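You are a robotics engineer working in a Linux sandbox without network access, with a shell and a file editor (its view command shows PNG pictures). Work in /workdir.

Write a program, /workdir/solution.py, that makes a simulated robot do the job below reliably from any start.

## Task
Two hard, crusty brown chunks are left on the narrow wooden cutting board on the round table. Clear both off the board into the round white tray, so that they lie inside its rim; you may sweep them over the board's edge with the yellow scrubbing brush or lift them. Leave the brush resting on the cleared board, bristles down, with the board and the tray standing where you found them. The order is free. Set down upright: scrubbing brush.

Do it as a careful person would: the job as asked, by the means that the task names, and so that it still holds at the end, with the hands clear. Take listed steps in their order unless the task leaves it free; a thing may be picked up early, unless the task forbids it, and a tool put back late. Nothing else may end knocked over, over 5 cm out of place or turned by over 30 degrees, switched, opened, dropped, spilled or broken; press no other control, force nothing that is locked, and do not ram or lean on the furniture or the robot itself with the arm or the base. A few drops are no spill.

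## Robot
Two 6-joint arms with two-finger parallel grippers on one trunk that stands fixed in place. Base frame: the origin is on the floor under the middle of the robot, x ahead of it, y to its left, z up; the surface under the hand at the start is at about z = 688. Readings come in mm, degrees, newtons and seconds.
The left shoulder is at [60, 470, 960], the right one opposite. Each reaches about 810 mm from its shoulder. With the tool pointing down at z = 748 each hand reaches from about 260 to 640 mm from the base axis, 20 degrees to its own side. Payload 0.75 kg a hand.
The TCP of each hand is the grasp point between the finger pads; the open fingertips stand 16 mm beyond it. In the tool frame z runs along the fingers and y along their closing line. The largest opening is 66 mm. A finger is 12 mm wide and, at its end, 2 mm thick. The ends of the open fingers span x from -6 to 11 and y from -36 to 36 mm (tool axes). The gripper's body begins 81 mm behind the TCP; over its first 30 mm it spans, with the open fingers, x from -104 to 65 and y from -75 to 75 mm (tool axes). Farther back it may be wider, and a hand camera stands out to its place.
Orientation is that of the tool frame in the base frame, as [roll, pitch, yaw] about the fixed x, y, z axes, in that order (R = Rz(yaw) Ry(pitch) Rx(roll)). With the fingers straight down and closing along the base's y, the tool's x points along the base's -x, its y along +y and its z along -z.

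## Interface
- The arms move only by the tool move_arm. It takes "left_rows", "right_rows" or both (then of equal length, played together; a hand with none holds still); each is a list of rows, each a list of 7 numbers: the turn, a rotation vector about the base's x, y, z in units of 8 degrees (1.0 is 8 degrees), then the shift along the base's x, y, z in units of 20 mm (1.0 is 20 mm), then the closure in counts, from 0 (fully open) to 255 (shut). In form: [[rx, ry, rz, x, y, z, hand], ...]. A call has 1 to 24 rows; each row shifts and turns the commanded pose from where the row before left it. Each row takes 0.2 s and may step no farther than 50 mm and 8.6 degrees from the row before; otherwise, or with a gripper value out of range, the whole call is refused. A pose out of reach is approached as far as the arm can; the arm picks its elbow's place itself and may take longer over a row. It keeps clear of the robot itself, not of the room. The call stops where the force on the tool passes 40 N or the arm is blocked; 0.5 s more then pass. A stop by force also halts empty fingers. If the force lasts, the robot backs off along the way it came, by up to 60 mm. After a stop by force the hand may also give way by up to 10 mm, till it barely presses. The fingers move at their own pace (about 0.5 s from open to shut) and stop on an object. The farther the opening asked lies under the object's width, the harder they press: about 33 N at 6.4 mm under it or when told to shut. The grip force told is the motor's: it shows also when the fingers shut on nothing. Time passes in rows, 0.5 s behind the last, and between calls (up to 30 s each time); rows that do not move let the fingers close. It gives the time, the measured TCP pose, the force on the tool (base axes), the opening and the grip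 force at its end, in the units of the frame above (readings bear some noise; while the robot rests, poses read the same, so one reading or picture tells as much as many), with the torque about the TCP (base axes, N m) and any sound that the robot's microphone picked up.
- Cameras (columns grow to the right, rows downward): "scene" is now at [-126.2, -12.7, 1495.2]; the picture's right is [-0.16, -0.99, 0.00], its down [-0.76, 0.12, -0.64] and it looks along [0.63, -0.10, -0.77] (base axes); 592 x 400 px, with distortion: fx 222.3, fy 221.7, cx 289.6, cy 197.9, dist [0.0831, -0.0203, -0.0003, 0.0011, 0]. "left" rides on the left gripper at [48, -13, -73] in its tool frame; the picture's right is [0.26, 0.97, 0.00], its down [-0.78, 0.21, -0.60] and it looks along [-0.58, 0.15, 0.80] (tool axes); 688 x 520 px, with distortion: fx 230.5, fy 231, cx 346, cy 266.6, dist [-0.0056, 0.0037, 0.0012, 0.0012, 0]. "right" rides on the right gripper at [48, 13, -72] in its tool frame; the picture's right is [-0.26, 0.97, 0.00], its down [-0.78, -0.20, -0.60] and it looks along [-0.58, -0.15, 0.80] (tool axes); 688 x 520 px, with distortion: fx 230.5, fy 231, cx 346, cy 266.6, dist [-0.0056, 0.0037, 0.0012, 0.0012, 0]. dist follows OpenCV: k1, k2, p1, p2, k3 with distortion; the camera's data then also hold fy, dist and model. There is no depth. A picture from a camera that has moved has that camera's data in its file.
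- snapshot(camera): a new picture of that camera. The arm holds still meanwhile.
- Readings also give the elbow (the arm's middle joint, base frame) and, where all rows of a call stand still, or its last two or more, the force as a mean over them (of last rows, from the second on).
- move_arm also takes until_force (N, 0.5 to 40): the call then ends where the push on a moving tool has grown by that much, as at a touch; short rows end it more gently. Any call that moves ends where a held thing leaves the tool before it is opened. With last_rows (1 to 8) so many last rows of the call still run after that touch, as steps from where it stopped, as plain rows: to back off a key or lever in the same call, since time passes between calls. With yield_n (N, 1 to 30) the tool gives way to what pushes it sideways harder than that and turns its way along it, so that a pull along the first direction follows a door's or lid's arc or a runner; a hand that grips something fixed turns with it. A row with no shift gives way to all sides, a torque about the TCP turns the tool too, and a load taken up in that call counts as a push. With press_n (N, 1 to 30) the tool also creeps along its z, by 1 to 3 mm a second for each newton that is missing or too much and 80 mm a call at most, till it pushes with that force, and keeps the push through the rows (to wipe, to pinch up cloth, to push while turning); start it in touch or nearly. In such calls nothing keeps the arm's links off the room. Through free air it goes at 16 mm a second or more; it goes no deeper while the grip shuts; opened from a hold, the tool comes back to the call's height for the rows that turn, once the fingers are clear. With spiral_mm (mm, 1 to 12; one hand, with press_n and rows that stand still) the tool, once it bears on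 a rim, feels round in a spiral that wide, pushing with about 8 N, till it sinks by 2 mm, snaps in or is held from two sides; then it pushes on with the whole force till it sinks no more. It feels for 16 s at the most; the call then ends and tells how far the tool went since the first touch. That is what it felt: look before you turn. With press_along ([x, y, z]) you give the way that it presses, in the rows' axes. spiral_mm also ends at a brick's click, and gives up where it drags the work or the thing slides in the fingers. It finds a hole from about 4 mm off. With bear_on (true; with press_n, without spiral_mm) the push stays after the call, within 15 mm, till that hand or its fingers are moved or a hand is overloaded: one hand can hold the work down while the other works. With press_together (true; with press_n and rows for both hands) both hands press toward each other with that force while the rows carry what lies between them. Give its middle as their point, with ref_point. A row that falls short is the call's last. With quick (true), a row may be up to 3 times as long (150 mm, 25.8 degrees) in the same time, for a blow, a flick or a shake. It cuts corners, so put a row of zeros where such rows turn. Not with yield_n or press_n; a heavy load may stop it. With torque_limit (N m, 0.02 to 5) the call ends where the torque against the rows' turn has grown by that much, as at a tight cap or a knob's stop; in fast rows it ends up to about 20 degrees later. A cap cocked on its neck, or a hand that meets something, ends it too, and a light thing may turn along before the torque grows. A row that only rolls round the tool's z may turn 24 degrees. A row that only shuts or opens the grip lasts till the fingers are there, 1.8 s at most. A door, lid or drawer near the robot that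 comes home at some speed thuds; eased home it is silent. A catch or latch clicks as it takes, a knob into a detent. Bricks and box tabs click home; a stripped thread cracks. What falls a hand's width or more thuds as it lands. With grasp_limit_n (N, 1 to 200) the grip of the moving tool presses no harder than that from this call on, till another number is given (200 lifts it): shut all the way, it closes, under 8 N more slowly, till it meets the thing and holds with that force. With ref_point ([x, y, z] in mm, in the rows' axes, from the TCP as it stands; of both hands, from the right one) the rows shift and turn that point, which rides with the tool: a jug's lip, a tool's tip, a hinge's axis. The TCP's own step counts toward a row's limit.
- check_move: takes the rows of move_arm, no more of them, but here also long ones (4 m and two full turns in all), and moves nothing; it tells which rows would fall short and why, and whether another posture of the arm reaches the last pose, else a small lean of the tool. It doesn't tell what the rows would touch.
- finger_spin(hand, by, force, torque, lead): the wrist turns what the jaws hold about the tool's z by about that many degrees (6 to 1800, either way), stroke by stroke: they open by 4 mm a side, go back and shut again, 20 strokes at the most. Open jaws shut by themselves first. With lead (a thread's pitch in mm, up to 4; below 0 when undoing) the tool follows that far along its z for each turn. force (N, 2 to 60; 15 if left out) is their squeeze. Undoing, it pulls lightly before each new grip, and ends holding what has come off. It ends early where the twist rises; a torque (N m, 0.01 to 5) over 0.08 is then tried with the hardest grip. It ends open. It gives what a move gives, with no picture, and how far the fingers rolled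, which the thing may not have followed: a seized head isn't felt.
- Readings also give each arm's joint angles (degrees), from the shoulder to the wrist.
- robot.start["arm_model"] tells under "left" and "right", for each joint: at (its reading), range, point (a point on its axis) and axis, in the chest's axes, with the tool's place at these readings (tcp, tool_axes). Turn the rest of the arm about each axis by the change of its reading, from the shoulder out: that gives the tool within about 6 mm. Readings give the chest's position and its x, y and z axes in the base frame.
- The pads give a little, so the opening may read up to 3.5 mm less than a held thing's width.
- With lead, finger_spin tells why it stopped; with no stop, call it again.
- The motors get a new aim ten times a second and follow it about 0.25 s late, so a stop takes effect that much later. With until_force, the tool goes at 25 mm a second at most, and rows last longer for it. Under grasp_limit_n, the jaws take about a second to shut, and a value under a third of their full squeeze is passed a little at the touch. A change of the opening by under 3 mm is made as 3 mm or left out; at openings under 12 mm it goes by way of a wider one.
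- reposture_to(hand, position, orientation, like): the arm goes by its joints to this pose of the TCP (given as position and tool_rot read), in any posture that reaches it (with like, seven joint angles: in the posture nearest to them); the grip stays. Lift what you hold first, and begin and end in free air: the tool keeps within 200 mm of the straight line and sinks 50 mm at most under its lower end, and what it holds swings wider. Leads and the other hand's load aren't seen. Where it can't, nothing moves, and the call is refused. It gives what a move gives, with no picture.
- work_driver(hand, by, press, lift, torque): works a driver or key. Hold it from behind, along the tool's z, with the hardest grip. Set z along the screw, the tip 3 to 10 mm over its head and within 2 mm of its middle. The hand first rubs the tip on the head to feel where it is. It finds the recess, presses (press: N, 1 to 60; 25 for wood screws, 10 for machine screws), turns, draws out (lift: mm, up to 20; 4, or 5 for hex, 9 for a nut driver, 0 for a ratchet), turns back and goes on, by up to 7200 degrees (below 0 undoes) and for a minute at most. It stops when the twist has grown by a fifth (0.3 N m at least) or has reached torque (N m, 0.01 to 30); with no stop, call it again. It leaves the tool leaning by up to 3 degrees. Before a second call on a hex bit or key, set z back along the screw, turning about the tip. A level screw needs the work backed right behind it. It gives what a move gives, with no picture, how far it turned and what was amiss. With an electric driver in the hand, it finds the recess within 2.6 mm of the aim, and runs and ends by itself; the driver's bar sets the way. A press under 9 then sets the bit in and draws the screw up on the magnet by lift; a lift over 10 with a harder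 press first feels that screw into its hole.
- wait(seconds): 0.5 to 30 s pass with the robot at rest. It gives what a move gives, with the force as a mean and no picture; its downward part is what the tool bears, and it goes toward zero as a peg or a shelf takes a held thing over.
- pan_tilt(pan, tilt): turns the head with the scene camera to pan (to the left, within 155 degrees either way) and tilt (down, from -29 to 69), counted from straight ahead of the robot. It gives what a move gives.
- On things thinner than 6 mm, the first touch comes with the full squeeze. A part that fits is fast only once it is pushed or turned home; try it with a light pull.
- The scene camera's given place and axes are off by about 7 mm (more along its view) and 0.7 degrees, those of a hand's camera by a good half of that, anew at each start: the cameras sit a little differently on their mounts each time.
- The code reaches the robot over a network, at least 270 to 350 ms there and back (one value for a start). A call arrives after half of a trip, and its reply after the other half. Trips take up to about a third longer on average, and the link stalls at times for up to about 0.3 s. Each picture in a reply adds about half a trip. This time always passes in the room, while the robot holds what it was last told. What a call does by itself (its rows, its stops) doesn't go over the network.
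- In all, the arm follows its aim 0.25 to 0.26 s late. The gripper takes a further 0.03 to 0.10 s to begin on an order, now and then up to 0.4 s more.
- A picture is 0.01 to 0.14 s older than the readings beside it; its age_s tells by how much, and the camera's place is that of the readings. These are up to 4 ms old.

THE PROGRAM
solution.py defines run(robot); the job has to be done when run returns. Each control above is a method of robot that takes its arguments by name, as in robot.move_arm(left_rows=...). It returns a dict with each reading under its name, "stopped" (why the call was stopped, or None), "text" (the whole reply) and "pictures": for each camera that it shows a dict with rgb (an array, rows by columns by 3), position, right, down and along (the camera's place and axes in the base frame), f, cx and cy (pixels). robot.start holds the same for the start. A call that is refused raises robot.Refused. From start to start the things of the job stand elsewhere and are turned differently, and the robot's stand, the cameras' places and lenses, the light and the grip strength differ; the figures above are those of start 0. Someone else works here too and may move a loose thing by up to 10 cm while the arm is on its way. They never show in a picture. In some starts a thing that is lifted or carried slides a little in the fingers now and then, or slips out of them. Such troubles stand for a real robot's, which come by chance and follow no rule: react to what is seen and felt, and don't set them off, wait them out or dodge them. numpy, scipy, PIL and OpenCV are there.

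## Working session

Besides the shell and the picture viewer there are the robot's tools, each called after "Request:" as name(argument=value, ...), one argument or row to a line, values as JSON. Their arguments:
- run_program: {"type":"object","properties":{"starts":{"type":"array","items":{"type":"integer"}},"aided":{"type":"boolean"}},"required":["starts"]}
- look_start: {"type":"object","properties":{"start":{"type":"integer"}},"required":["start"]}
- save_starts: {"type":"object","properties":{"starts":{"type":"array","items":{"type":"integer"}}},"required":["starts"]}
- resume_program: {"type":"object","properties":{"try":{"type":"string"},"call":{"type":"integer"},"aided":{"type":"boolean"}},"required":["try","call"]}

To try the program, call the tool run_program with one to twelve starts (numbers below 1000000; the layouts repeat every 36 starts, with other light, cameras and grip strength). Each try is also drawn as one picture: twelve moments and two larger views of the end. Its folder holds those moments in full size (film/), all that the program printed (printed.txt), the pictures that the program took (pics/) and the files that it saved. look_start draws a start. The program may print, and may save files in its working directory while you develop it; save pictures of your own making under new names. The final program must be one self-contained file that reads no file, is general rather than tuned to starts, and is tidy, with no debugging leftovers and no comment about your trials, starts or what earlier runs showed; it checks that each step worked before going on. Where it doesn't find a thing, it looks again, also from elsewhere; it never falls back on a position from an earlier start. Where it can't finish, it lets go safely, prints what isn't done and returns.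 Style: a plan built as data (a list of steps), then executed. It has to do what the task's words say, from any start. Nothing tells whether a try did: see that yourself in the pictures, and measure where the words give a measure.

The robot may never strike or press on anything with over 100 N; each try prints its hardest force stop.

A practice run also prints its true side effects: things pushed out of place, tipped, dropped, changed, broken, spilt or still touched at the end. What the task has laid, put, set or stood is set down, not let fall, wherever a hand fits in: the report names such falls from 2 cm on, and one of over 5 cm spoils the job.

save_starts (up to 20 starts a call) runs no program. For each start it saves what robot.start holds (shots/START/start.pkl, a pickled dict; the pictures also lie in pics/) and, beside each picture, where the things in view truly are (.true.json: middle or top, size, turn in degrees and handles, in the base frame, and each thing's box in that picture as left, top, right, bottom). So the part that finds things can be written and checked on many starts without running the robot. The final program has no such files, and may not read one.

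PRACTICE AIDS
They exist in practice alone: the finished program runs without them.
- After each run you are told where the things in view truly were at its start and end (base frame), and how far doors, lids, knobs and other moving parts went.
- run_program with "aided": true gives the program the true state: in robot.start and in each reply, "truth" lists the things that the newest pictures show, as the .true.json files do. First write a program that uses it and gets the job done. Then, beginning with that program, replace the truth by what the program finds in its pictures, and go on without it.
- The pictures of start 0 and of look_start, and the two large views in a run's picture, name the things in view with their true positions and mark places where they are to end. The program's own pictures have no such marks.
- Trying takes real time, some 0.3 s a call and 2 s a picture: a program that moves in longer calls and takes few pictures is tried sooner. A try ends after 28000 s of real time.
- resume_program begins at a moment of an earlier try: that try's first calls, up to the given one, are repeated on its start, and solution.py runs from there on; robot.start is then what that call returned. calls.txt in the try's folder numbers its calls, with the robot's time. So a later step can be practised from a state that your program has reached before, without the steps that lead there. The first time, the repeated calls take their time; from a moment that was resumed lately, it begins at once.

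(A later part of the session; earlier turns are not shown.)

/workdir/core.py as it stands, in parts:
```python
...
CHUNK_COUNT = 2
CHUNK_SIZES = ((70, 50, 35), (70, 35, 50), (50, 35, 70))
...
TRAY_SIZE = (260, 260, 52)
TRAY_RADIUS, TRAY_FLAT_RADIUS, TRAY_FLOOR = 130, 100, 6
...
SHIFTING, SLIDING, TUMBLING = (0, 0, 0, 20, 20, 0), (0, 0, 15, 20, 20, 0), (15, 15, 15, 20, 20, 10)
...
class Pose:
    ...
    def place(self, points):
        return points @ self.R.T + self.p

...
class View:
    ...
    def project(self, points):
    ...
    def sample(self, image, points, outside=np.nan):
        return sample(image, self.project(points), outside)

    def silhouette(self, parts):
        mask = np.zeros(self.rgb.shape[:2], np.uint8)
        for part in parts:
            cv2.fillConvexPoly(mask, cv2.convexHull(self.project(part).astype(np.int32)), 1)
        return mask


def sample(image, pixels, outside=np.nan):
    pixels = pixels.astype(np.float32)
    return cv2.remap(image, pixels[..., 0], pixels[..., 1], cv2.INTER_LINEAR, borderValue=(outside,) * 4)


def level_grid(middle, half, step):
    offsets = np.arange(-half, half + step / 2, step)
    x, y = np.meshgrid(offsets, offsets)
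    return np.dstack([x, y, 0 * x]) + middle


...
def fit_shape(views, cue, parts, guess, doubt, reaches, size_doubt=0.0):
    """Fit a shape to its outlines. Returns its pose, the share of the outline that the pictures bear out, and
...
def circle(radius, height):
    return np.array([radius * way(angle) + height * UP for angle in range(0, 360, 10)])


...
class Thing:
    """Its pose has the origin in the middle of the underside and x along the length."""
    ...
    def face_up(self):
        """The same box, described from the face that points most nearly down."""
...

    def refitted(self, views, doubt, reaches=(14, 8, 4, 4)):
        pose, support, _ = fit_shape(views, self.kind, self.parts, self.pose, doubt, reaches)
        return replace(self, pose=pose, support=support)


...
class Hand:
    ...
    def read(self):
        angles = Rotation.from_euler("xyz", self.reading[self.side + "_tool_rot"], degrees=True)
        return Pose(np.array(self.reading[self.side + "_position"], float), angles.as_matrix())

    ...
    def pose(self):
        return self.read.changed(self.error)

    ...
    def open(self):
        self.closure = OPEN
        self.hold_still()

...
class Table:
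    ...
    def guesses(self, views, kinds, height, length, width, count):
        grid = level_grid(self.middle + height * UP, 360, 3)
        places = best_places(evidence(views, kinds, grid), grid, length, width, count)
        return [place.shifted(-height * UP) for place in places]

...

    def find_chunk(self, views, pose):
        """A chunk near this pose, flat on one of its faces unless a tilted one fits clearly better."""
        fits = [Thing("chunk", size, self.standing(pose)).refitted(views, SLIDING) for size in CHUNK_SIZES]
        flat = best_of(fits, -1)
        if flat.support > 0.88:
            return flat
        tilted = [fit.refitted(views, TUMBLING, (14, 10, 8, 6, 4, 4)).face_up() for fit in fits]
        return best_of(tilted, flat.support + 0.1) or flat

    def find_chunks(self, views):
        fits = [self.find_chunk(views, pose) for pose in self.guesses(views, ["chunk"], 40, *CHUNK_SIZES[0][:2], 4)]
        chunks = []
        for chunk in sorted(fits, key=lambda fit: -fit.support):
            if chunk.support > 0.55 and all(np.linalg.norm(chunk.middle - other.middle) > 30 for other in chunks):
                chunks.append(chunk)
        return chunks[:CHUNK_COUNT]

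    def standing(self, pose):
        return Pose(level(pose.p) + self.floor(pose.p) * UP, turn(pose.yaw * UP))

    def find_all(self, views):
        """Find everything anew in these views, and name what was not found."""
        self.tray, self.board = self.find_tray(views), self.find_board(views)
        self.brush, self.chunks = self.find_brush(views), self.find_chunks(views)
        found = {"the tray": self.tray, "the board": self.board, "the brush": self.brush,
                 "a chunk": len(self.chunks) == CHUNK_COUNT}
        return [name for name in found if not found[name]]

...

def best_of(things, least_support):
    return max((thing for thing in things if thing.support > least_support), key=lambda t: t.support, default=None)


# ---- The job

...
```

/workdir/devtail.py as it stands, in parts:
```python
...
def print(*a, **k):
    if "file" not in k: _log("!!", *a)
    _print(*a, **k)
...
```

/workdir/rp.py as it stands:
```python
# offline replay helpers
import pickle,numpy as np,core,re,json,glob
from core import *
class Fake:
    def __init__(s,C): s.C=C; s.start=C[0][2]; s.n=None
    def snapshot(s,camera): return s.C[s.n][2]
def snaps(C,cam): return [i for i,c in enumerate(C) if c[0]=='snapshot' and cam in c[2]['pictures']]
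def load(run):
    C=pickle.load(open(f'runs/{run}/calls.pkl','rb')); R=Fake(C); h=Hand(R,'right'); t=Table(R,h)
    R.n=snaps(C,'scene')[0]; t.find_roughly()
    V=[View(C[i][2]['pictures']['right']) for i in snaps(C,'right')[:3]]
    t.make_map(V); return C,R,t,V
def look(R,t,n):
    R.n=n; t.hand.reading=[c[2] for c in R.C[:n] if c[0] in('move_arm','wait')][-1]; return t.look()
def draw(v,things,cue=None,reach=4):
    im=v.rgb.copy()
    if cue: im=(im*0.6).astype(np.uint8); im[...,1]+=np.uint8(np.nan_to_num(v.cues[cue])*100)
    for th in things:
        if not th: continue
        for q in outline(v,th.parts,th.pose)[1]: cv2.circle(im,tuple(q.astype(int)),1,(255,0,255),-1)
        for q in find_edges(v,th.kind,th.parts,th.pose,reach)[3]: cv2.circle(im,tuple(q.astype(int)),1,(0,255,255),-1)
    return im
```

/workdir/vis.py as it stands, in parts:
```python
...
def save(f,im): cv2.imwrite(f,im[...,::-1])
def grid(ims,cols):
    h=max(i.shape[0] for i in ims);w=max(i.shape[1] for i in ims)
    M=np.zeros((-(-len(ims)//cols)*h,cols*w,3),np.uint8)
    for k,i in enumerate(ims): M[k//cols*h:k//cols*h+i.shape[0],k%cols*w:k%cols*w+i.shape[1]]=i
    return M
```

View /workdir/v/a.png

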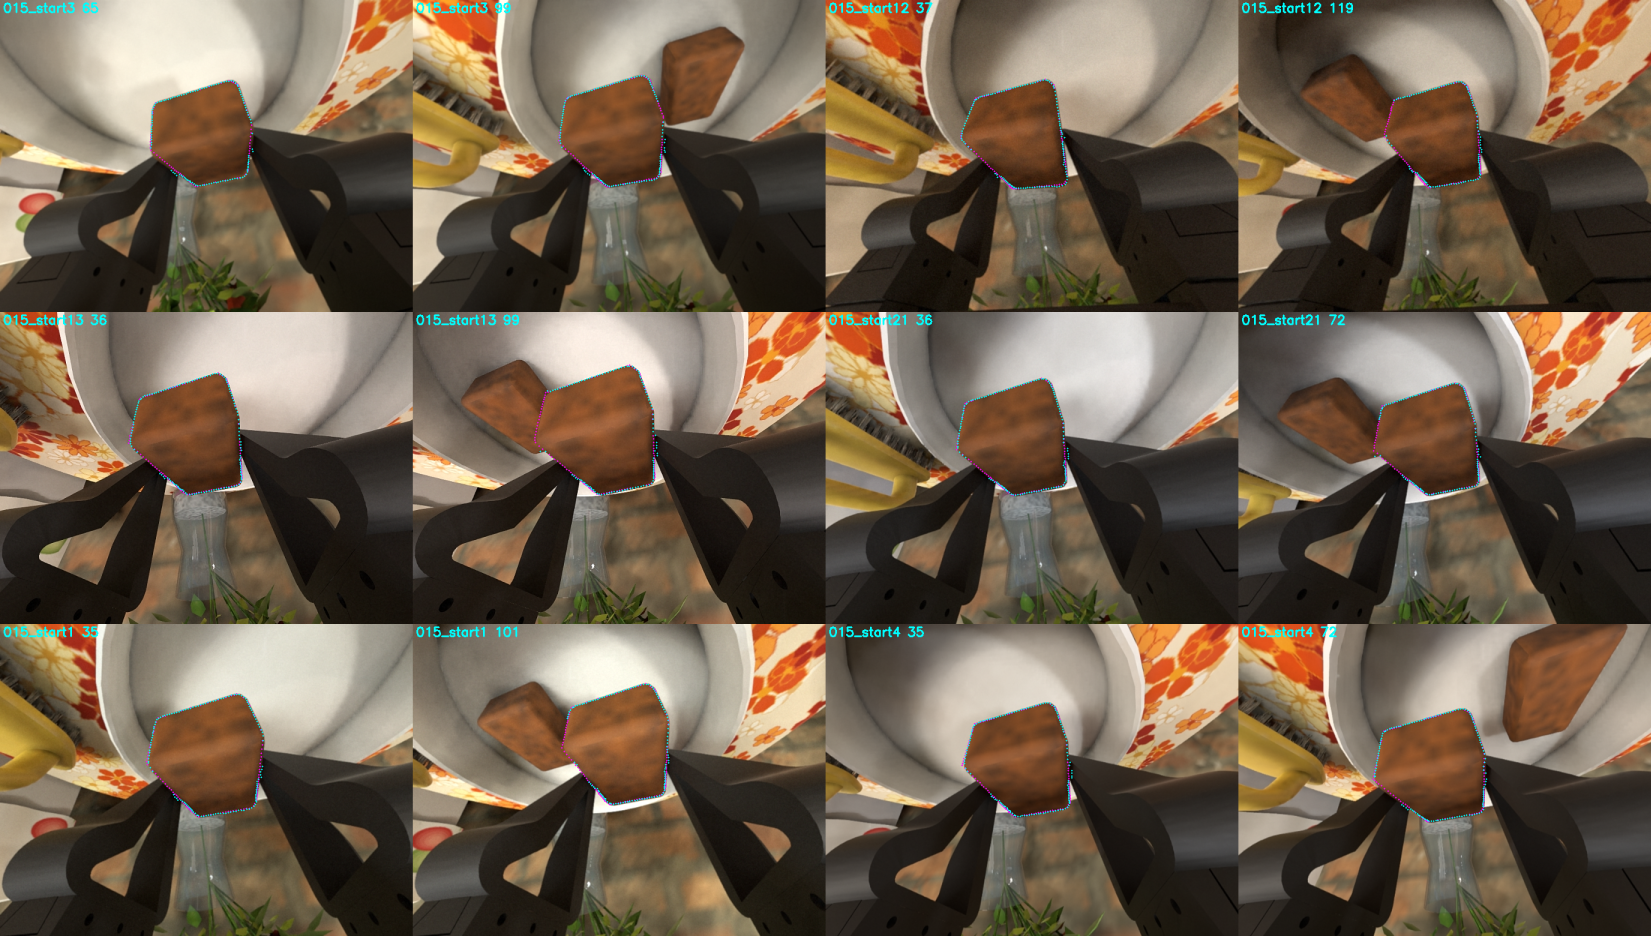

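```bash
cd /workdir && python3 - <<'E'
from rp import *
C,R,t,V=load('015_start21'); t.find_all(V)
g=level_grid(t.tray.pose.p,400,1.0)
ims=[]
for v in (t.scene,V[1]):
    im=np.uint8(np.clip(np.nan_to_num(v.sample(v.smooth,g,0)),0,255))[...,::-1].copy()
    for r in range(-400,401,100):
        cv2.line(im,(r+400,0),(r+400,800),(255,255,0),1); cv2.line(im,(0,r+400),(800,r+400),(255,255,0),1)
    ims.append(im)
cv2.imwrite('v/a.png',np.hstack(ims))
E
grep -E "^      (chunk|brush)|!!" runs/015_start12/dev.txt runs/015_start4/dev.txt | cut -c1-130; grep -B6 "!! Trouble: the chunk is no" runs/015_start12/dev.txt | cut -c1-150
```

```text
runs/015_start12/dev.txt:      brush(163, 63, 84) p[ 620.3 -194.7  700.7] yaw -122.1 tilt 0 s 0.95
runs/015_start12/dev.txt:      chunk(70, 50, 35) p[ 450.7 -183.9  708. ] yaw 44.3 tilt 8 s 1.00
runs/015_start12/dev.txt:      chunk(70, 35, 50) p[ 374.1 -105.   710.7] yaw 44.7 tilt 31 s 0.99 []
runs/015_start12/dev.txt:!! Trouble: the chunk is no longer where it was
runs/015_start12/dev.txt:      brush(163, 63, 84) p[ 620.2 -195.   700.7] yaw -121.9 tilt 0 s 0.96
runs/015_start12/dev.txt:      chunk(70, 50, 35) p[364.2 -95.8 713.7] yaw 44.7 tilt 0 s 0.95
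runs/015_start12/dev.txt:      chunk(70, 50, 35) p[525.8 -52.7 702.2] yaw 52.3 tilt 12 s 0.88 []
runs/015_start12/dev.txt:!! Trouble: the chunk is not in the grip
runs/015_start12/dev.txt:      brush(163, 63, 84) p[ 620.3 -194.9  700.7] yaw -121.7 tilt 0 s 0.96
runs/015_start12/dev.txt:      chunk(70, 50, 35) p[366.  -95.6 713.7] yaw 43.5 tilt 0 s 0.96
runs/015_start12/dev.txt:      chunk(70, 50, 35) p[526.4 -53.2 702. ] yaw 52.4 tilt 12 s 0.91 []
runs/015_start12/dev.txt:      brush(163, 63, 84) p[ 620.3 -194.7  700.7] yaw -121.8 tilt 0 s 0.97
runs/015_start12/dev.txt:      chunk(70, 50, 35) p[525.6 -53.  702.3] yaw 51.9 tilt 13 s 0.95
runs/015_start12/dev.txt:      chunk(70, 50, 35) p[475.7  12.9 698.7] yaw 51.0 tilt 14 s 0.83 []
runs/015_start12/dev.txt:!! Trouble: the brush is no longer where it was
runs/015_start12/dev.txt:      brush(163, 63, 84) p[ 695.2 -164.1  700.7] yaw -128.6 tilt 0 s 0.86
runs/015_start12/dev.txt:      chunk(70, 50, 35) p[525.5 -52.6 702.1] yaw 51.7 tilt 12 s 0.96
runs/015_start12/dev.txt:      chunk(70, 50, 35) p[475.9  13.2 698.5] yaw 50.9 tilt 13 s 0.87 []
runs/015_start12/dev.txt:      brush(163, 63, 84) p[ 423.5 -131.5  713.7] yaw 137.2 tilt 0 s 0.90
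runs/015_start12/dev.txt:      chunk(70, 50, 35) p[525.5 -52.9 702.7] yaw 52.1 tilt 13 s 0.91
runs/015_start12/dev.txt:      chunk(70, 50, 35) p[476.2  11.9 699.7] yaw 49.8 tilt 12 s 0.86 []
runs/015_start12/dev.txt:!! Done: both chunks lie in the tray and the brush stands on the board.
runs/015_start4/dev.txt:      brush(163, 63, 84) p[ 614.2 -196.9  700.2] yaw 41.8 tilt 0 s 0.96
runs/015_start4/dev.txt:      chunk(70, 50, 35) p[359.1 -94.4 713.2] yaw 44.4 tilt 0 s 0.98
runs/015_start4/dev.txt:      chunk(70, 50, 35) p[ 443.4 -179.2  709.9] yaw 45.0 tilt 2 s 0.97 []
runs/015_start4/dev.txt:      brush(163, 63, 84) p[ 616.  -195.3  700.2] yaw 42.0 tilt 0 s 0.95
runs/015_start4/dev.txt:      chunk(70, 50, 35) p[528.9 -48.9 702.2] yaw 49.3 tilt 11 s 0.93
runs/015_start4/dev.txt:      chunk(70, 50, 35) p[468.2  14.7 700.3] yaw 51.1 tilt 8 s 0.90 []
runs/015_start4/dev.txt:!! Trouble: the brush is no longer where it was
runs/015_start4/dev.txt:      brush(163, 63, 84) p[ 704.1 -167.8  700.2] yaw 41.7 tilt 0 s 0.86
runs/015_start4/dev.txt:      chunk(70, 50, 35) p[528.9 -48.5 702. ] yaw 49.1 tilt 11 s 0.93
runs/015_start4/dev.txt:      chunk(70, 50, 35) p[467.7  15.4 699.9] yaw 51.8 tilt 9 s 0.91 []
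runs/015_start4/dev.txt:      brush(163, 63, 84) p[ 409.  -136.8  713.2] yaw -43.8 tilt 0 s 0.85
runs/015_start4/dev.txt:      chunk(70, 50, 35) p[528.1 -50.4 704.2] yaw 50.6 tilt 13 s 0.93
runs/015_start4/dev.txt:      chunk(70, 50, 35) p[468.4  14.2 700.8] yaw 50.5 tilt 7 s 0.92 []
runs/015_start4/dev.txt:!! Done: both chunks lie in the tray and the brush stands on the board.
   play#54 3 t84.1 true[337.6 -91.2 847.7] lag[ 0.7 -0.5  4.6] Fz5.7 gap65.5/0.1  off [-0. -1. -0.  1. -2.  4.]
   look err [-0.7 -3.1  1.3  2.7  3.5  5.9] n 176
   refit chunk(70, 35, 50) p[ 364.3 -108.2  710.7] yaw 44.2 tilt 31 s 0.52 [-0.   0.  -0.6 -9.8 -3.2  0. ]
   play#56 6 t87.3 true[345.6 -95.7 802.7] lag[-2.7 -3.   2.6] Fz5.5 gap65.5/0.1  off [-1.  0.  0. -3. -2. -2.]
   look err [-0.8 -3.   1.6  2.9  3.6  5.6] n 153
   refit chunk(70, 35, 50) p[ 370.8 -102.2  710.7] yaw 41.8 tilt 31 s 0.29 [-0.  -0.  -2.3  6.4  6.1  0. ]
!! Trouble: the chunk is no longer where it was
--
   look err [-1.8 -1.3  1.7 -0.6 -2.5  0.7] n 102
   refit chunk(70, 50, 35) p[364.1 -96.8 713.7] yaw 44.7 tilt 0 s 0.68 [ 0.   0.  -0.2  0.2 -0.4  0. ]
   play#84 3 t131.3 true[362.8 -95.6 742.1] lag[-2.8 -2.7  0.4] Fz6.9 gap48.3/4.8  
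   play#85 3 t132.9 true[363.9 -95.4 742.4] lag[-1.7 -2.5  0.7] Fz4.0 gap47.2/9.1  
== carry chunk(70, 50, 35) p[364.1 -96.8 713.7] yaw 44.7 tilt 0 s 0.95
   play#86 5 t134.7 true[363.4 -95.8 798.5] lag[ -8.7  -9.3 -21.5] Fz-9.4 gap48.6/0.1  off [-0.  0. -0. -1.  0. -3.]
!! Trouble: the chunk is not in the grip
```

View /workdir/v/a.png

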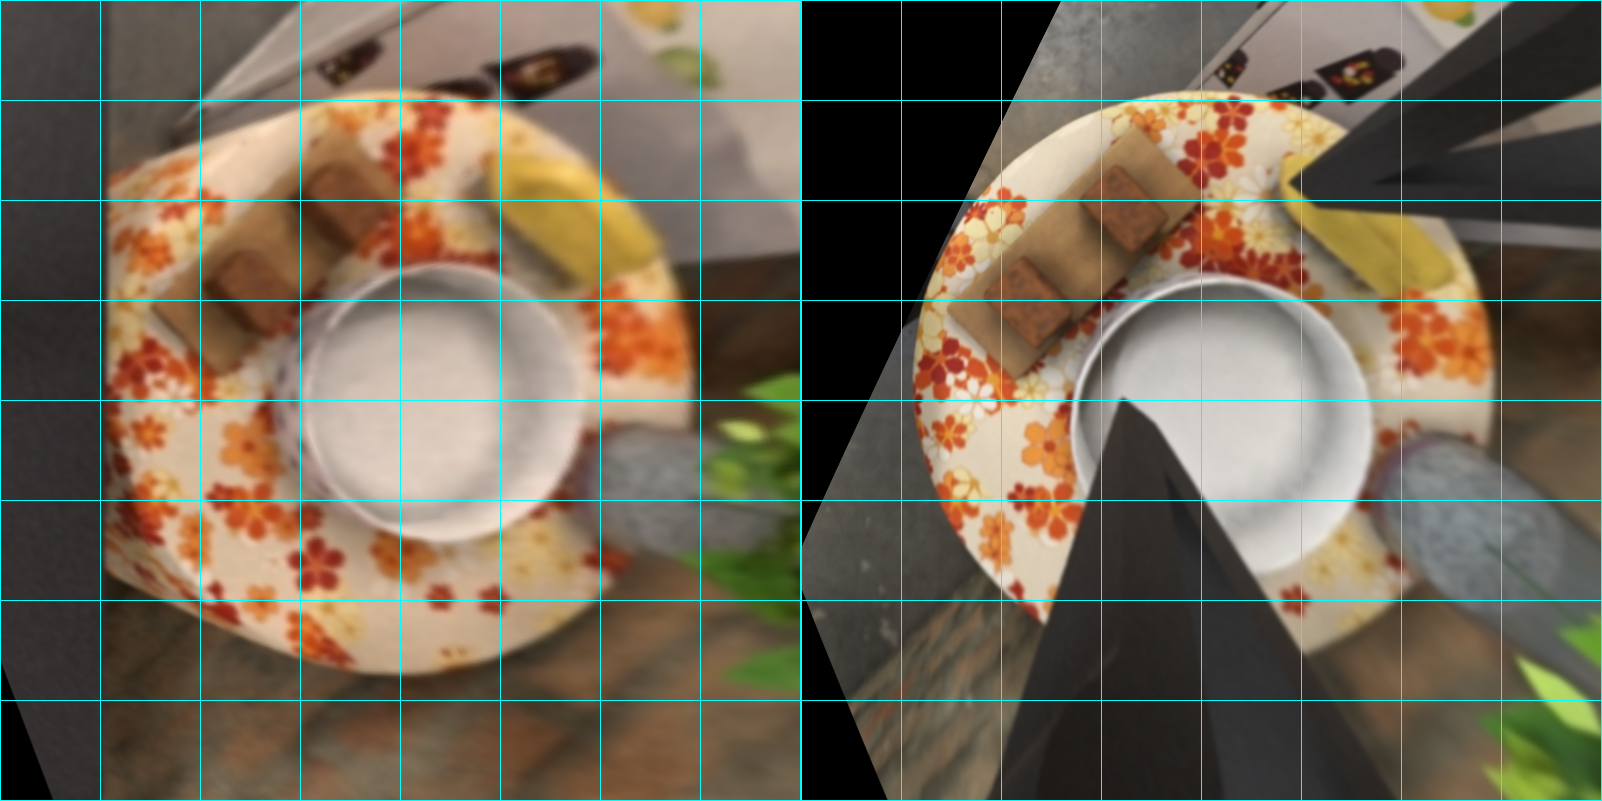

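```bash
cd /workdir && cat > tc.py <<'E'
from rp import *
import sys,vis
def surveys(run):
    C,R,t,V=load(run); txt=open(f'runs/{run}/dev.txt').read(); out=[V]
    for blk in txt.split('== survey')[2:]:
        blk=blk.split('found')[0]
        ns=[int(n)+1 for n in re.findall(r'play#(\d+)[^\n]*\n   look',blk)]
        if len(ns)>=3: out.append([look(R,t,n) for n in ns[:3]])
    return t,out
if __name__=='__main__':
    t,S=surveys(sys.argv[1]); ims=[]
    for V in S[:1]:
        t.find_all(V)
        for pose in t.guesses(V,['chunk'],40,70,50,4):
            fits=[Thing('chunk',s,t.standing(pose)).refitted(V,SLIDING) for s in CHUNK_SIZES]
            print(pose.p.round(),[round(f.support,2) for f in fits])
            for v in V:
                im=draw(v,fits[:1]); c=v.project(fits[0].middle).astype(int); im=np.pad(im,((60,60),(60,60),(0,0)))[c[1]:c[1]+120,c[0]:c[0]+120]
                ims.append(cv2.resize(im,None,fx=4,fy=4,interpolation=cv2.INTER_NEAREST))
    vis.save('v/a.png',vis.grid(ims,3))
E
python3 tc.py 015_start12; grep "map\|tray(" runs/015_start12/dev.txt | head -3
```

```text
[366. -97. 701.] [np.float64(0.97), np.float64(0.47), np.float64(0.51)]
   map [533.6   5.3 700.7] 717 [-3.3 -1.3 -0.8 -0.3 -3.5  1.1] [ 53.8  13.7 -75.5] [194. 180. 161.]
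      tray(260, 260, 52) p[533.5   7.1 700.7] yaw 0.0 tilt 0 s 0.95
      tray(260, 260, 52) p[534.1   6.8 700.7] yaw 0.0 tilt 0 s 0.95Traceback (most recent call last):
  File "/workdir/tc.py", line 19, in <module>
    ims.append(cv2.resize(im,None,fx=4,fy=4,interpolation=cv2.INTER_NEAREST))
               ~~~~~~~~~~^^^^^^^^^^^^^^^^^^^^^^^^^^^^^^^^^^^^^^^^^^^^^^^^^^^
cv2.error: OpenCV(4.12.0) /io/opencv/modules/imgproc/src/resize.cpp:4208: error: (-215:Assertion failed) !ssize.empty() in function 'resize'
```

View /workdir/v/a.png

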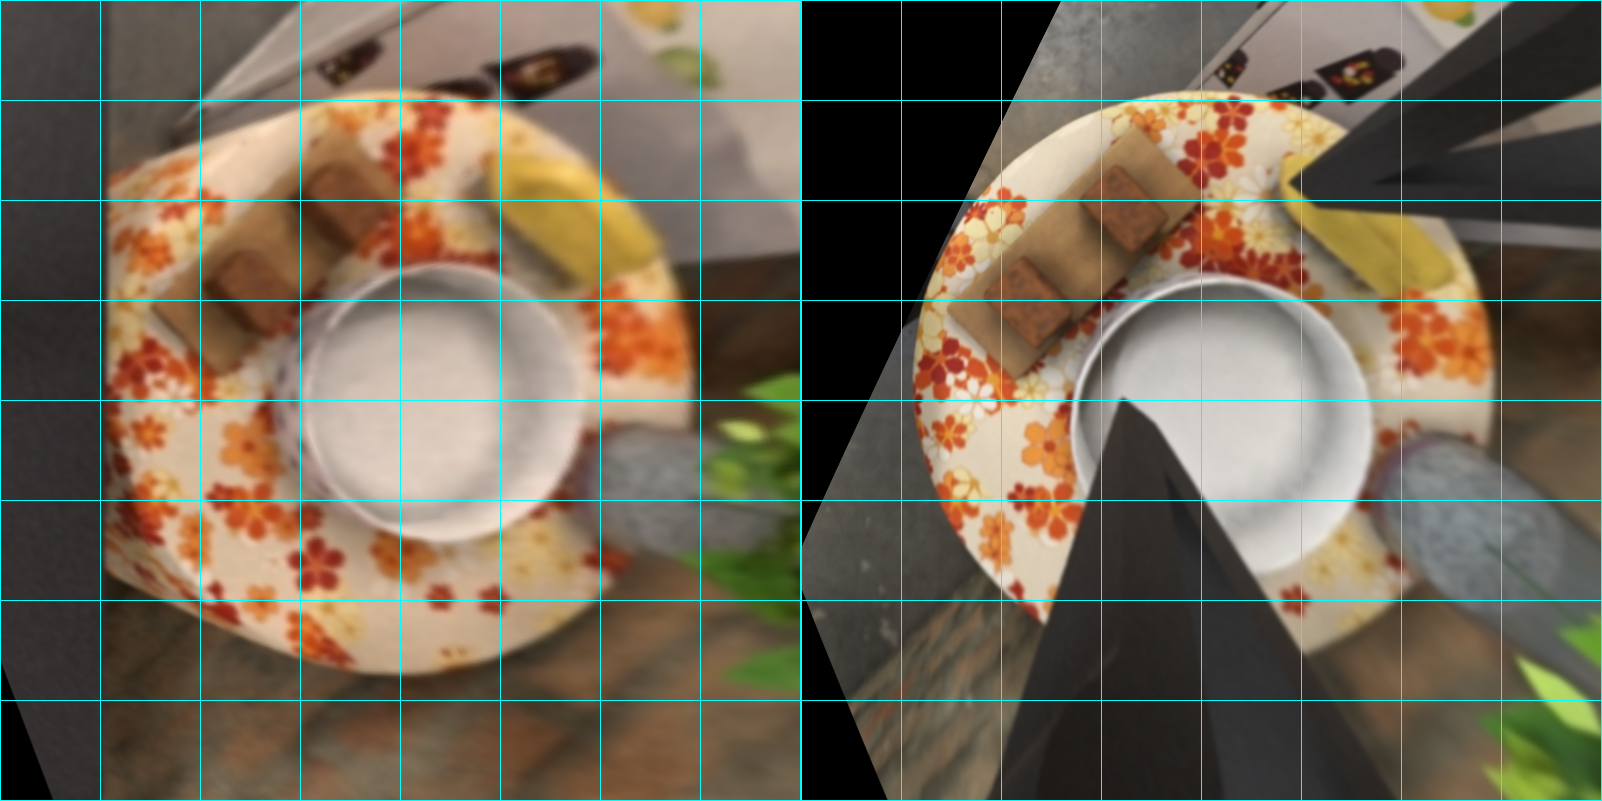

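```bash
cd /workdir && grep -m1 -A7 "   map" runs/015_start12/dev.txt; grep -h "^      board" runs/01[45]*/dev.txt | awk '{print $NF}' | sort | tr '\n' ' '; python3 - <<'E'
from tc import *
import core_v2
t,S=surveys('015_start12')
V=S[0]; t.find_all(V)
print([(c.pose.p.round(),round(c.pose.tilt),c.support) for c in (t.board,*t.chunks)])
for pose in t.guesses(V,['chunk'],40,70,50,4):
    fits=[Thing('chunk',s,t.standing(pose)).refitted(V,SLIDING) for s in CHUNK_SIZES]
    print(pose.p.round(),pose.yaw,[round(f.support,2) for f in fits])
for run in sorted(glob.glob('runs/01[45]*')):
    try: C,R,t,V=load(run[5:])
    except Exception as e: print(run,e); continue
    t.find_all(V)
    out=[]
    for pose in t.guesses(V,['chunk'],40,70,50,4):
        fits=[Thing('chunk',s,t.standing(pose)).refitted(V,SLIDING) for s in CHUNK_SIZES]
        out.append([round(float(f.support),2) for f in fits])
    print(run,out,[round(c.pose.tilt) for c in t.chunks])
E
```

```text
   map [533.6   5.3 700.7] 717 [-3.3 -1.3 -0.8 -0.3 -3.5  1.1] [ 53.8  13.7 -75.5] [194. 180. 161.]
   found
      tray(260, 260, 52) p[533.5   7.1 700.7] yaw 0.0 tilt 0 s 0.95
      board(260, 100, 13) p[ 405.6 -139.   700.7] yaw 134.9 tilt 0 s 0.91
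      brush(163, 63, 84) p[ 620.3 -194.7  700.7] yaw -122.1 tilt 0 s 0.95
      chunk(70, 50, 35) p[ 450.7 -183.9  708. ] yaw 44.3 tilt 8 s 1.00
      chunk(70, 35, 50) p[ 374.1 -105.   710.7] yaw 44.7 tilt 31 s 0.99 []
== choose_grip chunk(70, 50, 35) p[ 450.7 -183.9  708. ] yaw 44.3 tilt 8 s 1.00
0.70 0.78 0.80 0.81 0.82 0.82 0.82 0.83 0.83 0.84 0.84 0.85 0.85 0.85 0.85 0.86 0.86 0.86 0.87 0.87 0.87 0.87 0.87 0.87 0.87 0.87 0.89 0.89 0.89 0.90 0.90 0.90 0.90 0.91 0.91 0.92 0.92 0.92 0.92 0.92 0.92 0.92 0.92 0.93 0.93 0.93 0.93 0.93 0.94 0.94 0.94 0.94 0.94 0.94 [(array([ 406., -139.,  701.]), 0, np.float64(0.9103448275862069)), (array([ 451., -184.,  708.]), 8, np.float64(1.0)), (array([ 374., -105.,  711.]), 31, np.float64(0.9914529914529915))]
[366. -97. 701.] 40.0 [np.float64(0.97), np.float64(0.47), np.float64(0.51)]
[ 447. -181.  701.] 40.0 [np.float64(0.99), np.float64(0.62), np.float64(0.51)]
[ 474. -154.  701.] 40.0 [np.float64(0.41), np.float64(0.36), np.float64(0.29)]
[393. -70. 701.] 40.0 [np.float64(0.38), np.float64(0.19), np.float64(0.35)]
runs/014_start0 [[0.98, 0.45, 0.6], [0.95, 0.51, 0.64], [0.5, 0.28, 0.47], [0.4, 0.38, 0.25]] [0, 2]
runs/014_start2 [[0.97, 0.49, 0.66], [0.99, 0.44, 0.4], [0.33, 0.24, 0.22], [0.4, 0.22, 0.21]] [2, 0]
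runs/014_start25 [[0.98, 0.55, 0.69], [0.98, 0.5, 0.58], [0.41, 0.43, 0.42], [0.58, 0.24, 0.41]] [0, 0]
runs/014_start7 [[0.97, 0.53, 0.45], [0.95, 0.63, 0.62], [0.41, 0.25, 0.26], [0.44, 0.25, 0.49]] [2, 0]
runs/015_start1 [[0.97, 0.53, 0.69], [0.97, 0.44, 0.44], [0.29, 0.24, 0.21], [0.4, 0.16, 0.16]] [1, 0]
runs/015_start11 [[0.98, 0.46, 0.54], [0.98, 0.59, 0.51], [0.17, 0.15, 0.06], [0.38, 0.32, 0.29]] [0, 0]
runs/015_start12 [[0.97, 0.47, 0.51], [0.99, 0.62, 0.51], [0.41, 0.36, 0.29], [0.38, 0.19, 0.35]] [8, 31]
runs/015_start13 [[0.99, 0.46, 0.48], [0.98, 0.43, 0.63], [0.27, 0.23, 0.12], [0.38, 0.26, 0.19]] [0, 0]
runs/015_start15 [[0.95, 0.45, 0.66], [0.98, 0.61, 0.59], [0.2, 0.27, 0.2], [0.37, 0.28, 0.24]] [0, 0]
runs/015_start18 [[0.99, 0.58, 0.57], [0.95, 0.42, 0.67], [0.3, 0.25, 0.34], [0.39, 0.48, 0.42]] [0, 0]
runs/015_start20 [[0.97, 0.47, 0.69], [0.99, 0.41, 0.61], [0.4, 0.27, 0.18], [0.47, 0.28, 0.45]] [1, 0]
runs/015_start21 [[0.96, 0.6, 0.63], [1.0, 0.66, 0.49], [0.44, 0.33, 0.23], [0.38, 0.17, 0.21]] [0, 0]
runs/015_start3 [[0.95, 0.57, 0.48], [0.96, 0.61, 0.46], [0.4, 0.25, 0.3], [0.39, 0.34, 0.29]] [0, 2]
runs/015_start4 [[0.98, 0.48, 0.52], [0.95, 0.46, 0.35], [0.18, 0.19, 0.08], [0.49, 0.2, 0.21]] [0, 2]
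runs/015_start5 [[0.96, 0.54, 0.51], [0.97, 0.61, 0.45], [0.29, 0.15, 0.17], [0.43, 0.19, 0.3]] [0, 0]
runs/015_start8 [[0.98, 0.49, 0.38], [0.98, 0.47, 0.54], [0.21, 0.2, 0.35], [0.27, 0.25, 0.17]] [0, 0]
```

```bash
cd /workdir && python3 - <<'E'
s=open('core.py').read()
def rep(a,b,n=1):
    global s
    assert s.count(a)==n,(s.count(a),a)
    s=s.replace(a,b)
def between(a,b,new):
    global s
    i=s.index(a); j=s.index(b,i) if b else len(s)
    s=s[:i]+new+s[j:]
between('    def find_chunk(self','    def standing','''    def find_chunks(self, views):
        """Chunks that lie flat on a face; tilted ones count only where they fit clearly better."""
        for view in views if self.tray else []:
            whole, opening = ([self.tray.pose.place(part)] for part in (*self.tray.parts, circle(TRAY_RADIUS - 9, TRAY_SIZE[2])))
            view.cues["chunk"][view.silhouette(whole) > view.silhouette(opening)] = np.nan
        fits = [Thing("chunk", size, self.standing(pose)).refitted(views, SLIDING)
                for pose in self.guesses(views, ["chunk"], 40, *CHUNK_SIZES[0][:2], 4) for size in CHUNK_SIZES]
        if len(distinct(fits, 0.88)) < CHUNK_COUNT:
            tilted = [fit.refitted(views, TUMBLING, (14, 10, 8, 6, 4, 4)).face_up() for fit in fits]
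            fits += [replace(fit, support=fit.support - 0.12) for fit in tilted]
        return distinct(fits, 0.6)[:CHUNK_COUNT]

''')
between('def best_of(things','# ---- The job','''def distinct(fits, least_support):
    """The fits that the pictures bear out, the best first and only one for each place."""
    things = []
    for fit in sorted(fits, key=lambda fit: -fit.support):
        if fit.support > least_support and all(np.linalg.norm(fit.middle - other.middle) > 33 for other in things):
            things.append(fit)
    return things


def best_of(fits, least_support):
    return next(iter(distinct(fits, least_support)), None)


''')
open('core.py','w').write(s)
E
cat > tc2.py <<'E'
from tc import *
from multiprocessing import Pool
def one(run):
    try: t,S=surveys(run)
    except Exception as e: return f'{run} {e}'
    o=run
    for V in S:
        m=t.find_all(V); o+='\n    '+' '.join(f"{(c.pose.p-t.tray.pose.p).round()} y{c.pose.yaw:.0f} t{c.pose.tilt:.0f} s{c.support:.2f} {c.size[2]}" for c in t.chunks)+f' {m}'
    return o
if __name__=='__main__':
    with Pool(4) as p: print('\n'.join(p.map(one,[r[5:] for g in sys.argv[1:] for r in sorted(glob.glob('runs/'+g))])))
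E
nproc; OMP_NUM_THREADS=1 python3 tc2.py '014*' '015*'
```

```text
2
014_start0
    [ -85. -190.   13.] y45 t0 s0.98 35 [-170. -105.   13.] y44 t0 s0.95 35 []
    [-59.  -4.  -1.] y59 t13 s0.78 35 [  7. -59.   6.] y61 t16 s0.77 35 []
    [-57.  -5.  -1.] y57 t9 s0.78 35 [  6. -58.   5.] y61 t15 s0.78 35 []
014_start2
    [ -86. -190.   13.] y44 t0 s0.99 35 [-170. -104.   13.] y45 t0 s0.97 35 []
    [-64.  -2.  -1.] y61 t13 s0.77 35 [  8. -52.  -2.] y59 t12 s0.69 35 []
    [-62.  -3.  -0.] y57 t7 s0.78 35 [  6. -58.   6.] y61 t16 s0.75 35 []
014_start25
    [ -85. -190.   13.] y45 t0 s0.98 35 [-169. -105.   13.] y46 t0 s0.98 35 []
    [-61. -10.  -1.] y59 t8 s0.81 35 [  9. -58.   5.] y59 t14 s0.81 35 []
    [-61.  -9.  -1.] y60 t10 s0.78 35 [  8. -59.   6.] y59 t16 s0.77 35 []
014_start7
    [ -83. -190.   13.] y46 t0 s0.97 35 [-168. -107.   13.] y45 t0 s0.95 35 []
    [ -83. -191.   13.] y45 t0 s0.96 35 [-164. -100.   13.] y47 t0 s0.94 35 []
    [ -76. -186.   13.] y44 t0 s0.99 35 [-162. -100.   13.] y47 t0 s0.97 35 []
    [  2. -57.   3.] y50 t13 s0.83 35 [-57.   4.  -2.] y50 t12 s0.76 35 []
    [  3. -55.   1.] y49 t11 s0.82 35 [-57.   3.  -2.] y50 t11 s0.77 35 []
015_start1
    [-170. -104.   13.] y45 t0 s0.97 35 [ -86. -190.   13.] y44 t0 s0.97 35 []
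    [-161.  -97.   13.] y43 t0 s0.97 35 [  7. -57.   4.] y60 t13 s0.81 35 []
    [  7. -56.   3.] y59 t12 s0.82 35 [-57.  -7.   0.] y57 t8 s0.77 35 []
    [  6. -57.   4.] y59 t13 s0.82 35 [-57.  -8.   1.] y56 t7 s0.79 35 []
015_start11
    [ -85. -189.   13.] y45 t0 s0.98 35 [-169. -104.   13.] y45 t0 s0.98 35 []
    [  0. -56.   1.] y48 t13 s0.83 35 [-60.   5.  -3.] y50 t13 s0.78 35 []
    [  1. -57.   0.] y48 t12 s0.85 35 [-60.   3.  -1.] y48 t12 s0.74 35 []
015_start12
    [ -86. -188.   13.] y44 t0 s0.99 35 [-170. -103.   13.] y45 t0 s0.97 35 []
    [-170. -102.   13.] y45 t0 s0.95 35 [ -9. -60.   2.] y52 t13 s0.76 35 []
    [-168. -102.   13.] y44 t0 s0.96 35 [ -8. -60.   2.] y52 t12 s0.79 35 []
    [ -9. -60.   1.] y52 t13 s0.82 35 [-59.   6.  -2.] y51 t14 s0.71 35 []
    [ -9. -59.   1.] y52 t12 s0.82 35 [-58.   6.  -2.] y51 t13 s0.75 35 []
    [ -7. -63.   6.] y52 t0 s0.79 35 [-58.   5.  -1.] y50 t12 s0.73 35 []
015_start13
    [ -87. -189.   13.] y44 t0 s0.99 35 [-171. -103.   13.] y44 t0 s0.98 35 []
    [-168. -101.   13.] y45 t0 s0.97 35 [  8. -57.   6.] y50 t0 s0.92 35 []
    [-51.  -7.   6.] y49 t0 s0.93 35 [  8. -57.   6.] y50 t0 s0.93 35 []
    [  8. -57.   6.] y51 t0 s0.93 35 [-51.  -7.   6.] y51 t0 s0.93 35 []
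015_start15
    [ -84. -191.   13.] y45 t0 s0.98 35 [-169. -107.   13.] y45 t0 s0.95 35 []
015_start18
    [ -84. -190.   13.] y45 t0 s0.99 35 [-170. -106.   13.] y45 t0 s0.95 35 []
    [  9. -55.   2.] y59 t11 s0.84 35 [-58.  -7.   1.] y59 t7 s0.80 35 []
    [ 12. -56.   6.] y56 t0 s0.86 35 [-58.  -7.   1.] y59 t7 s0.81 35 []
015_start20
    [ -86. -190.   13.] y45 t0 s0.99 35 [-170. -105.   13.] y44 t0 s0.97 35 []
    [-58.  -4.   0.] y57 t8 s0.80 35 [  5. -59.   5.] y59 t15 s0.79 35 []
    [-58.  -5.   1.] y56 t8 s0.80 35 [ 10. -57.   6.] y56 t0 s0.80 35 []
015_start21
    [ -83. -190.   13.] y45 t0 s1.00 35 [-168. -106.   13.] y46 t0 s0.96 35 []
    [ -2. -54.   5.] y52 t14 s0.82 35 [-59.   1.  -1.] y51 t12 s0.74 35 []
    [ -1. -54.   4.] y52 t13 s0.82 35 [-59.   2.  -1.] y51 t13 s0.73 35 []
015_start3
    [ -83. -190.   13.] y46 t0 s0.96 35 [-168. -107.   13.] y46 t0 s0.95 35 []
    [-167. -106.   13.] y46 t0 s0.96 35 [ -78. -186.   13.] y43 t0 s0.95 35 []
    [-42.   8.  -0.] y52 t8 s0.77 35 [  2. -60.   5.] y54 t15 s0.77 35 []
    [-42.   8.  -0.] y52 t8 s0.77 35 [  4. -56.  -0.] y53 t11 s0.74 35 []
015_start4
    [-169. -104.   13.] y44 t0 s0.98 35 [ -85. -190.   13.] y44 t0 s0.95 35 []
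    [ -0. -59.   2.] y49 t11 s0.82 35 [-61.   5.   0.] y51 t8 s0.79 35 []
    [ -0. -58.   2.] y49 t11 s0.82 35 [-62.   6.  -0.] y52 t9 s0.80 35 []
    [ -1. -60.   4.] y51 t13 s0.81 35 [-61.   5.   0.] y51 t7 s0.81 35 []
015_start5
    [ -84. -190.   13.] y45 t0 s0.97 35 [-169. -106.   13.] y45 t0 s0.96 35 []
    [  6. -55.   6.] y50 t0 s0.98 35 [-57.  -3.   6.] y52 t0 s0.91 35 []
    [  6. -55.   6.] y50 t0 s0.94 35 [-57.  -3.   6.] y53 t0 s0.89 35 []
015_start8
    [-169. -105.   13.] y45 t0 s0.98 35 [ -85. -190.   13.] y44 t0 s0.98 35 []
    [  3. -59.   6.] y47 t0 s0.95 35 [-56.   1.   1.] y48 t5 s0.86 35 []
    [  4. -59.   6.] y47 t0 s0.97 35 [-55.  -1.   6.] y48 t0 s0.94 35 []
```

```bash
cd /workdir && cat > tc3.py <<'E'
from tc import *
ims=[]
for run in sys.argv[1:]:
    t,S=surveys(run); V=S[-1]; t.find_all(V)
    fl=[replace(c,pose=t.standing(c.pose)).refitted(V,SLIDING) for c in t.chunks]
    print([round(f.support,2) for f in fl])
    for v in V:
        im=draw(v,fl); c=v.project((fl[0].middle+fl[1].middle)/2).astype(int); c=np.clip(c,0,500)
        cue=np.dstack([np.uint8(np.nan_to_num(v.cues['chunk'],nan=0.3)*255)]*3)
        for x in (im,cue):
            ims.append(cv2.resize(np.pad(x,((90,90),(90,90),(0,0)))[c[1]+20:c[1]+160,c[0]:c[0]+180],None,fx=2.3,fy=2.3))
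vis.save('v/a.png',vis.grid(ims,4))
E
python3 tc3.py 014_start2 015_start21
```

```text
[np.float64(0.57), np.float64(0.64)]
[np.float64(0.75), np.float64(0.67)]
```

View /workdir/v/a.png

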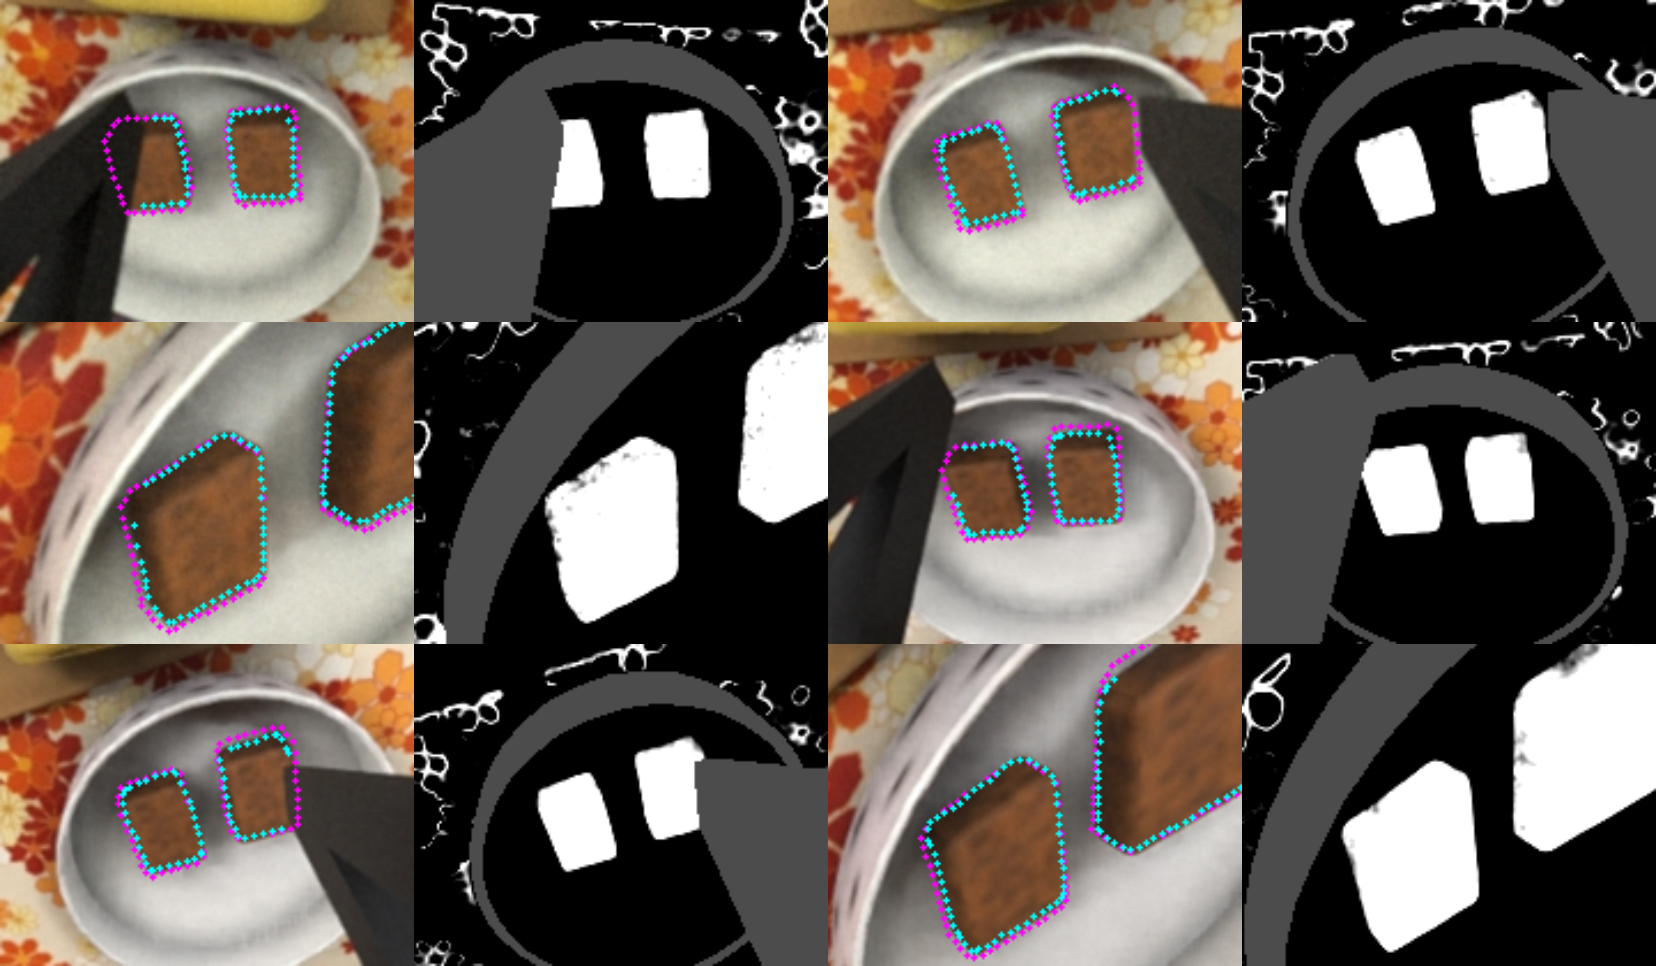

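```bash
cd /workdir && python3 - <<'E'
s=open('core.py').read()
def rep(a,b,n=1):
    global s
    assert s.count(a)==n,(s.count(a),a)
    s=s.replace(a,b)
rep('''    def refitted(self, views, doubt, reaches=(14, 8, 4, 4)):
        pose, support, _ = fit_shape(views, self.kind, self.parts, self.pose, doubt, reaches)
''','''    def refitted(self, views, doubt, reaches=(14, 8, 4, 4), size_doubt=0.0):
        pose, support, _ = fit_shape(views, self.kind, self.parts, self.pose, doubt, reaches, size_doubt)
''')
rep('''self.standing(pose)).refitted(views, SLIDING)
                for pose in self.guesses(views, ["chunk"]''','''self.standing(pose)).refitted(views, SLIDING, size_doubt=0.02)
                for pose in self.guesses(views, ["chunk"]''')
open('core.py','w').write(s)
E
OMP_NUM_THREADS=1 python3 tc2.py '014*' '015_start12' '015_start21' '015_start3' '011*' '010_start25'; python3 - <<'E'
from tc import *
for run in ('014_start2','015_start21','015_start8'):
  t,S=surveys(run)
  for V in (S[0],S[-1]):
    t.find_all(V)
    print(run,[[round(float(Thing('chunk',s,t.standing(pose)).refitted(V,SLIDING,size_doubt=0.02).support),2) for s in CHUNK_SIZES] for pose in t.guesses(V,['chunk'],40,70,50,4)])
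E
```

```text
014_start0
    [ -85. -190.   13.] y45 t0 s0.98 35 [-170. -105.   13.] y44 t0 s0.95 35 []
    [  9. -55.   6.] y55 t0 s1.00 35 [-56.  -8.   6.] y53 t0 s1.00 35 []
    [  9. -55.   6.] y55 t0 s1.00 35 [-56.  -8.   6.] y53 t0 s1.00 35 []
014_start2
    [ -86. -190.   13.] y44 t0 s0.98 35 [-170. -104.   13.] y44 t0 s0.95 35 []
    [  9. -55.   6.] y55 t0 s1.00 35 [-61.  -6.   6.] y54 t0 s1.00 35 []
    [  9. -55.   6.] y55 t0 s1.00 35 [-61.  -6.   6.] y54 t0 s1.00 35 []
014_start25
    [ -84. -190.   13.] y45 t0 s1.00 35 [-169. -106.   13.] y46 t0 s0.97 35 []
    [ 11. -56.   6.] y54 t0 s1.00 35 [-59. -13.   6.] y55 t0 s1.00 35 []
    [ 11. -56.   6.] y54 t0 s1.00 35 [-59. -13.   6.] y55 t0 s1.00 35 []
014_start7
    [-168. -107.   13.] y45 t0 s0.97 35 [ -82. -190.   13.] y45 t0 s0.96 35 []
    [-164. -101.   13.] y47 t0 s0.97 35 [ -83. -190.   13.] y45 t0 s0.95 35 []
    [ -76. -186.   13.] y45 t0 s0.97 35 [-163. -100.   13.] y47 t0 s0.96 35 []
    [  4. -57.   6.] y46 t0 s1.00 35 [-55.  -2.   6.] y45 t0 s0.99 35 []
    [  4. -57.   6.] y46 t0 s1.00 35 [-55.  -1.   6.] y45 t0 s1.00 35 []
015_start12
    [-170. -103.   13.] y45 t0 s0.98 35 [ -86. -188.   13.] y45 t0 s0.98 35 []
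    [ -7. -61.   6.] y49 t0 s1.00 35 [-170. -102.   13.] y44 t0 s0.95 35 []
    [ -7. -61.   6.] y49 t0 s1.00 35 [-169. -102.   13.] y44 t0 s0.94 35 []
    [ -7. -61.   6.] y49 t0 s1.00 35 [-57.   1.   6.] y44 t0 s1.00 35 []
    [ -7. -61.   6.] y49 t0 s1.00 35 [-56.   1.   6.] y45 t0 s0.99 35 []
    [-56.   2.   6.] y45 t0 s0.99 35 [ -6. -60.   6.] y49 t0 s0.99 35 []
015_start21
    [ -83. -190.   13.] y45 t0 s1.00 35 [-168. -106.   13.] y45 t0 s0.95 35 []
    [  1. -53.   6.] y47 t0 s1.00 35 [-56.  -3.   6.] y45 t0 s0.98 35 []
    [  1. -53.   6.] y47 t0 s1.00 35 [-56.  -3.   6.] y45 t0 s0.98 35 []
015_start3
    [-168. -107.   13.] y45 t0 s0.95 35 [ -83. -191.   13.] y46 t0 s0.94 35 []
    [ -78. -187.   13.] y43 t0 s0.95 35 [-167. -106.   13.] y46 t0 s0.94 35 []
    [  5. -58.   6.] y49 t0 s1.00 35 [-42.   4.   6.] y48 t0 s1.00 35 []
    [  5. -58.   6.] y49 t0 s1.00 35 [-41.   4.   6.] y48 t0 s1.00 35 []
011_start25 [Errno 2] No such file or directory: 'runs/011_start25/calls.pkl'
010_start25
    [ -84. -190.   13.] y45 t0 s0.99 35 [-169. -106.   13.] y46 t0 s0.98 35 []
    [-191. -102.   13.] y44 t0 s1.00 35 [ -84. -190.   13.] y45 t0 s0.97 35 []
    [-192. -102.   13.] y44 t0 s1.00 35 [ -84. -190.   13.] y45 t0 s0.95 35 []
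    [-192. -102.   13.] y44 t0 s0.99 35 [ -84. -190.   13.] y46 t0 s0.93 35 []
014_start2 [[0.98, 0.54, 0.44], [0.95, 0.6, 0.68], [0.38, 0.3, 0.32], [0.54, 0.24, 0.26]]
014_start2 [[1.0, 0.52, 0.57], [1.0, 0.54, 0.38], [0.43, 0.54, 0.36], [1.0, 0.52, 0.19]]
015_start21 [[0.95, 0.62, 0.57], [1.0, 0.68, 0.59], [0.43, 0.4, 0.3], [0.37, 0.29, 0.19]]
015_start21 [[1.0, 0.49, 0.52], [0.98, 0.65, 0.46], [0.21, 0.24, 0.18], [0.98, 0.58, 0.34]]
015_start8 [[0.97, 0.51, 0.59], [0.97, 0.51, 0.49], [0.2, 0.2, 0.32], [0.27, 0.28, 0.23]]
015_start8 [[1.0, 0.48, 0.6], [1.0, 0.64, 0.58], [0.2, 0.24, 0.18], [0.3, 0.33, 0.35]]
```

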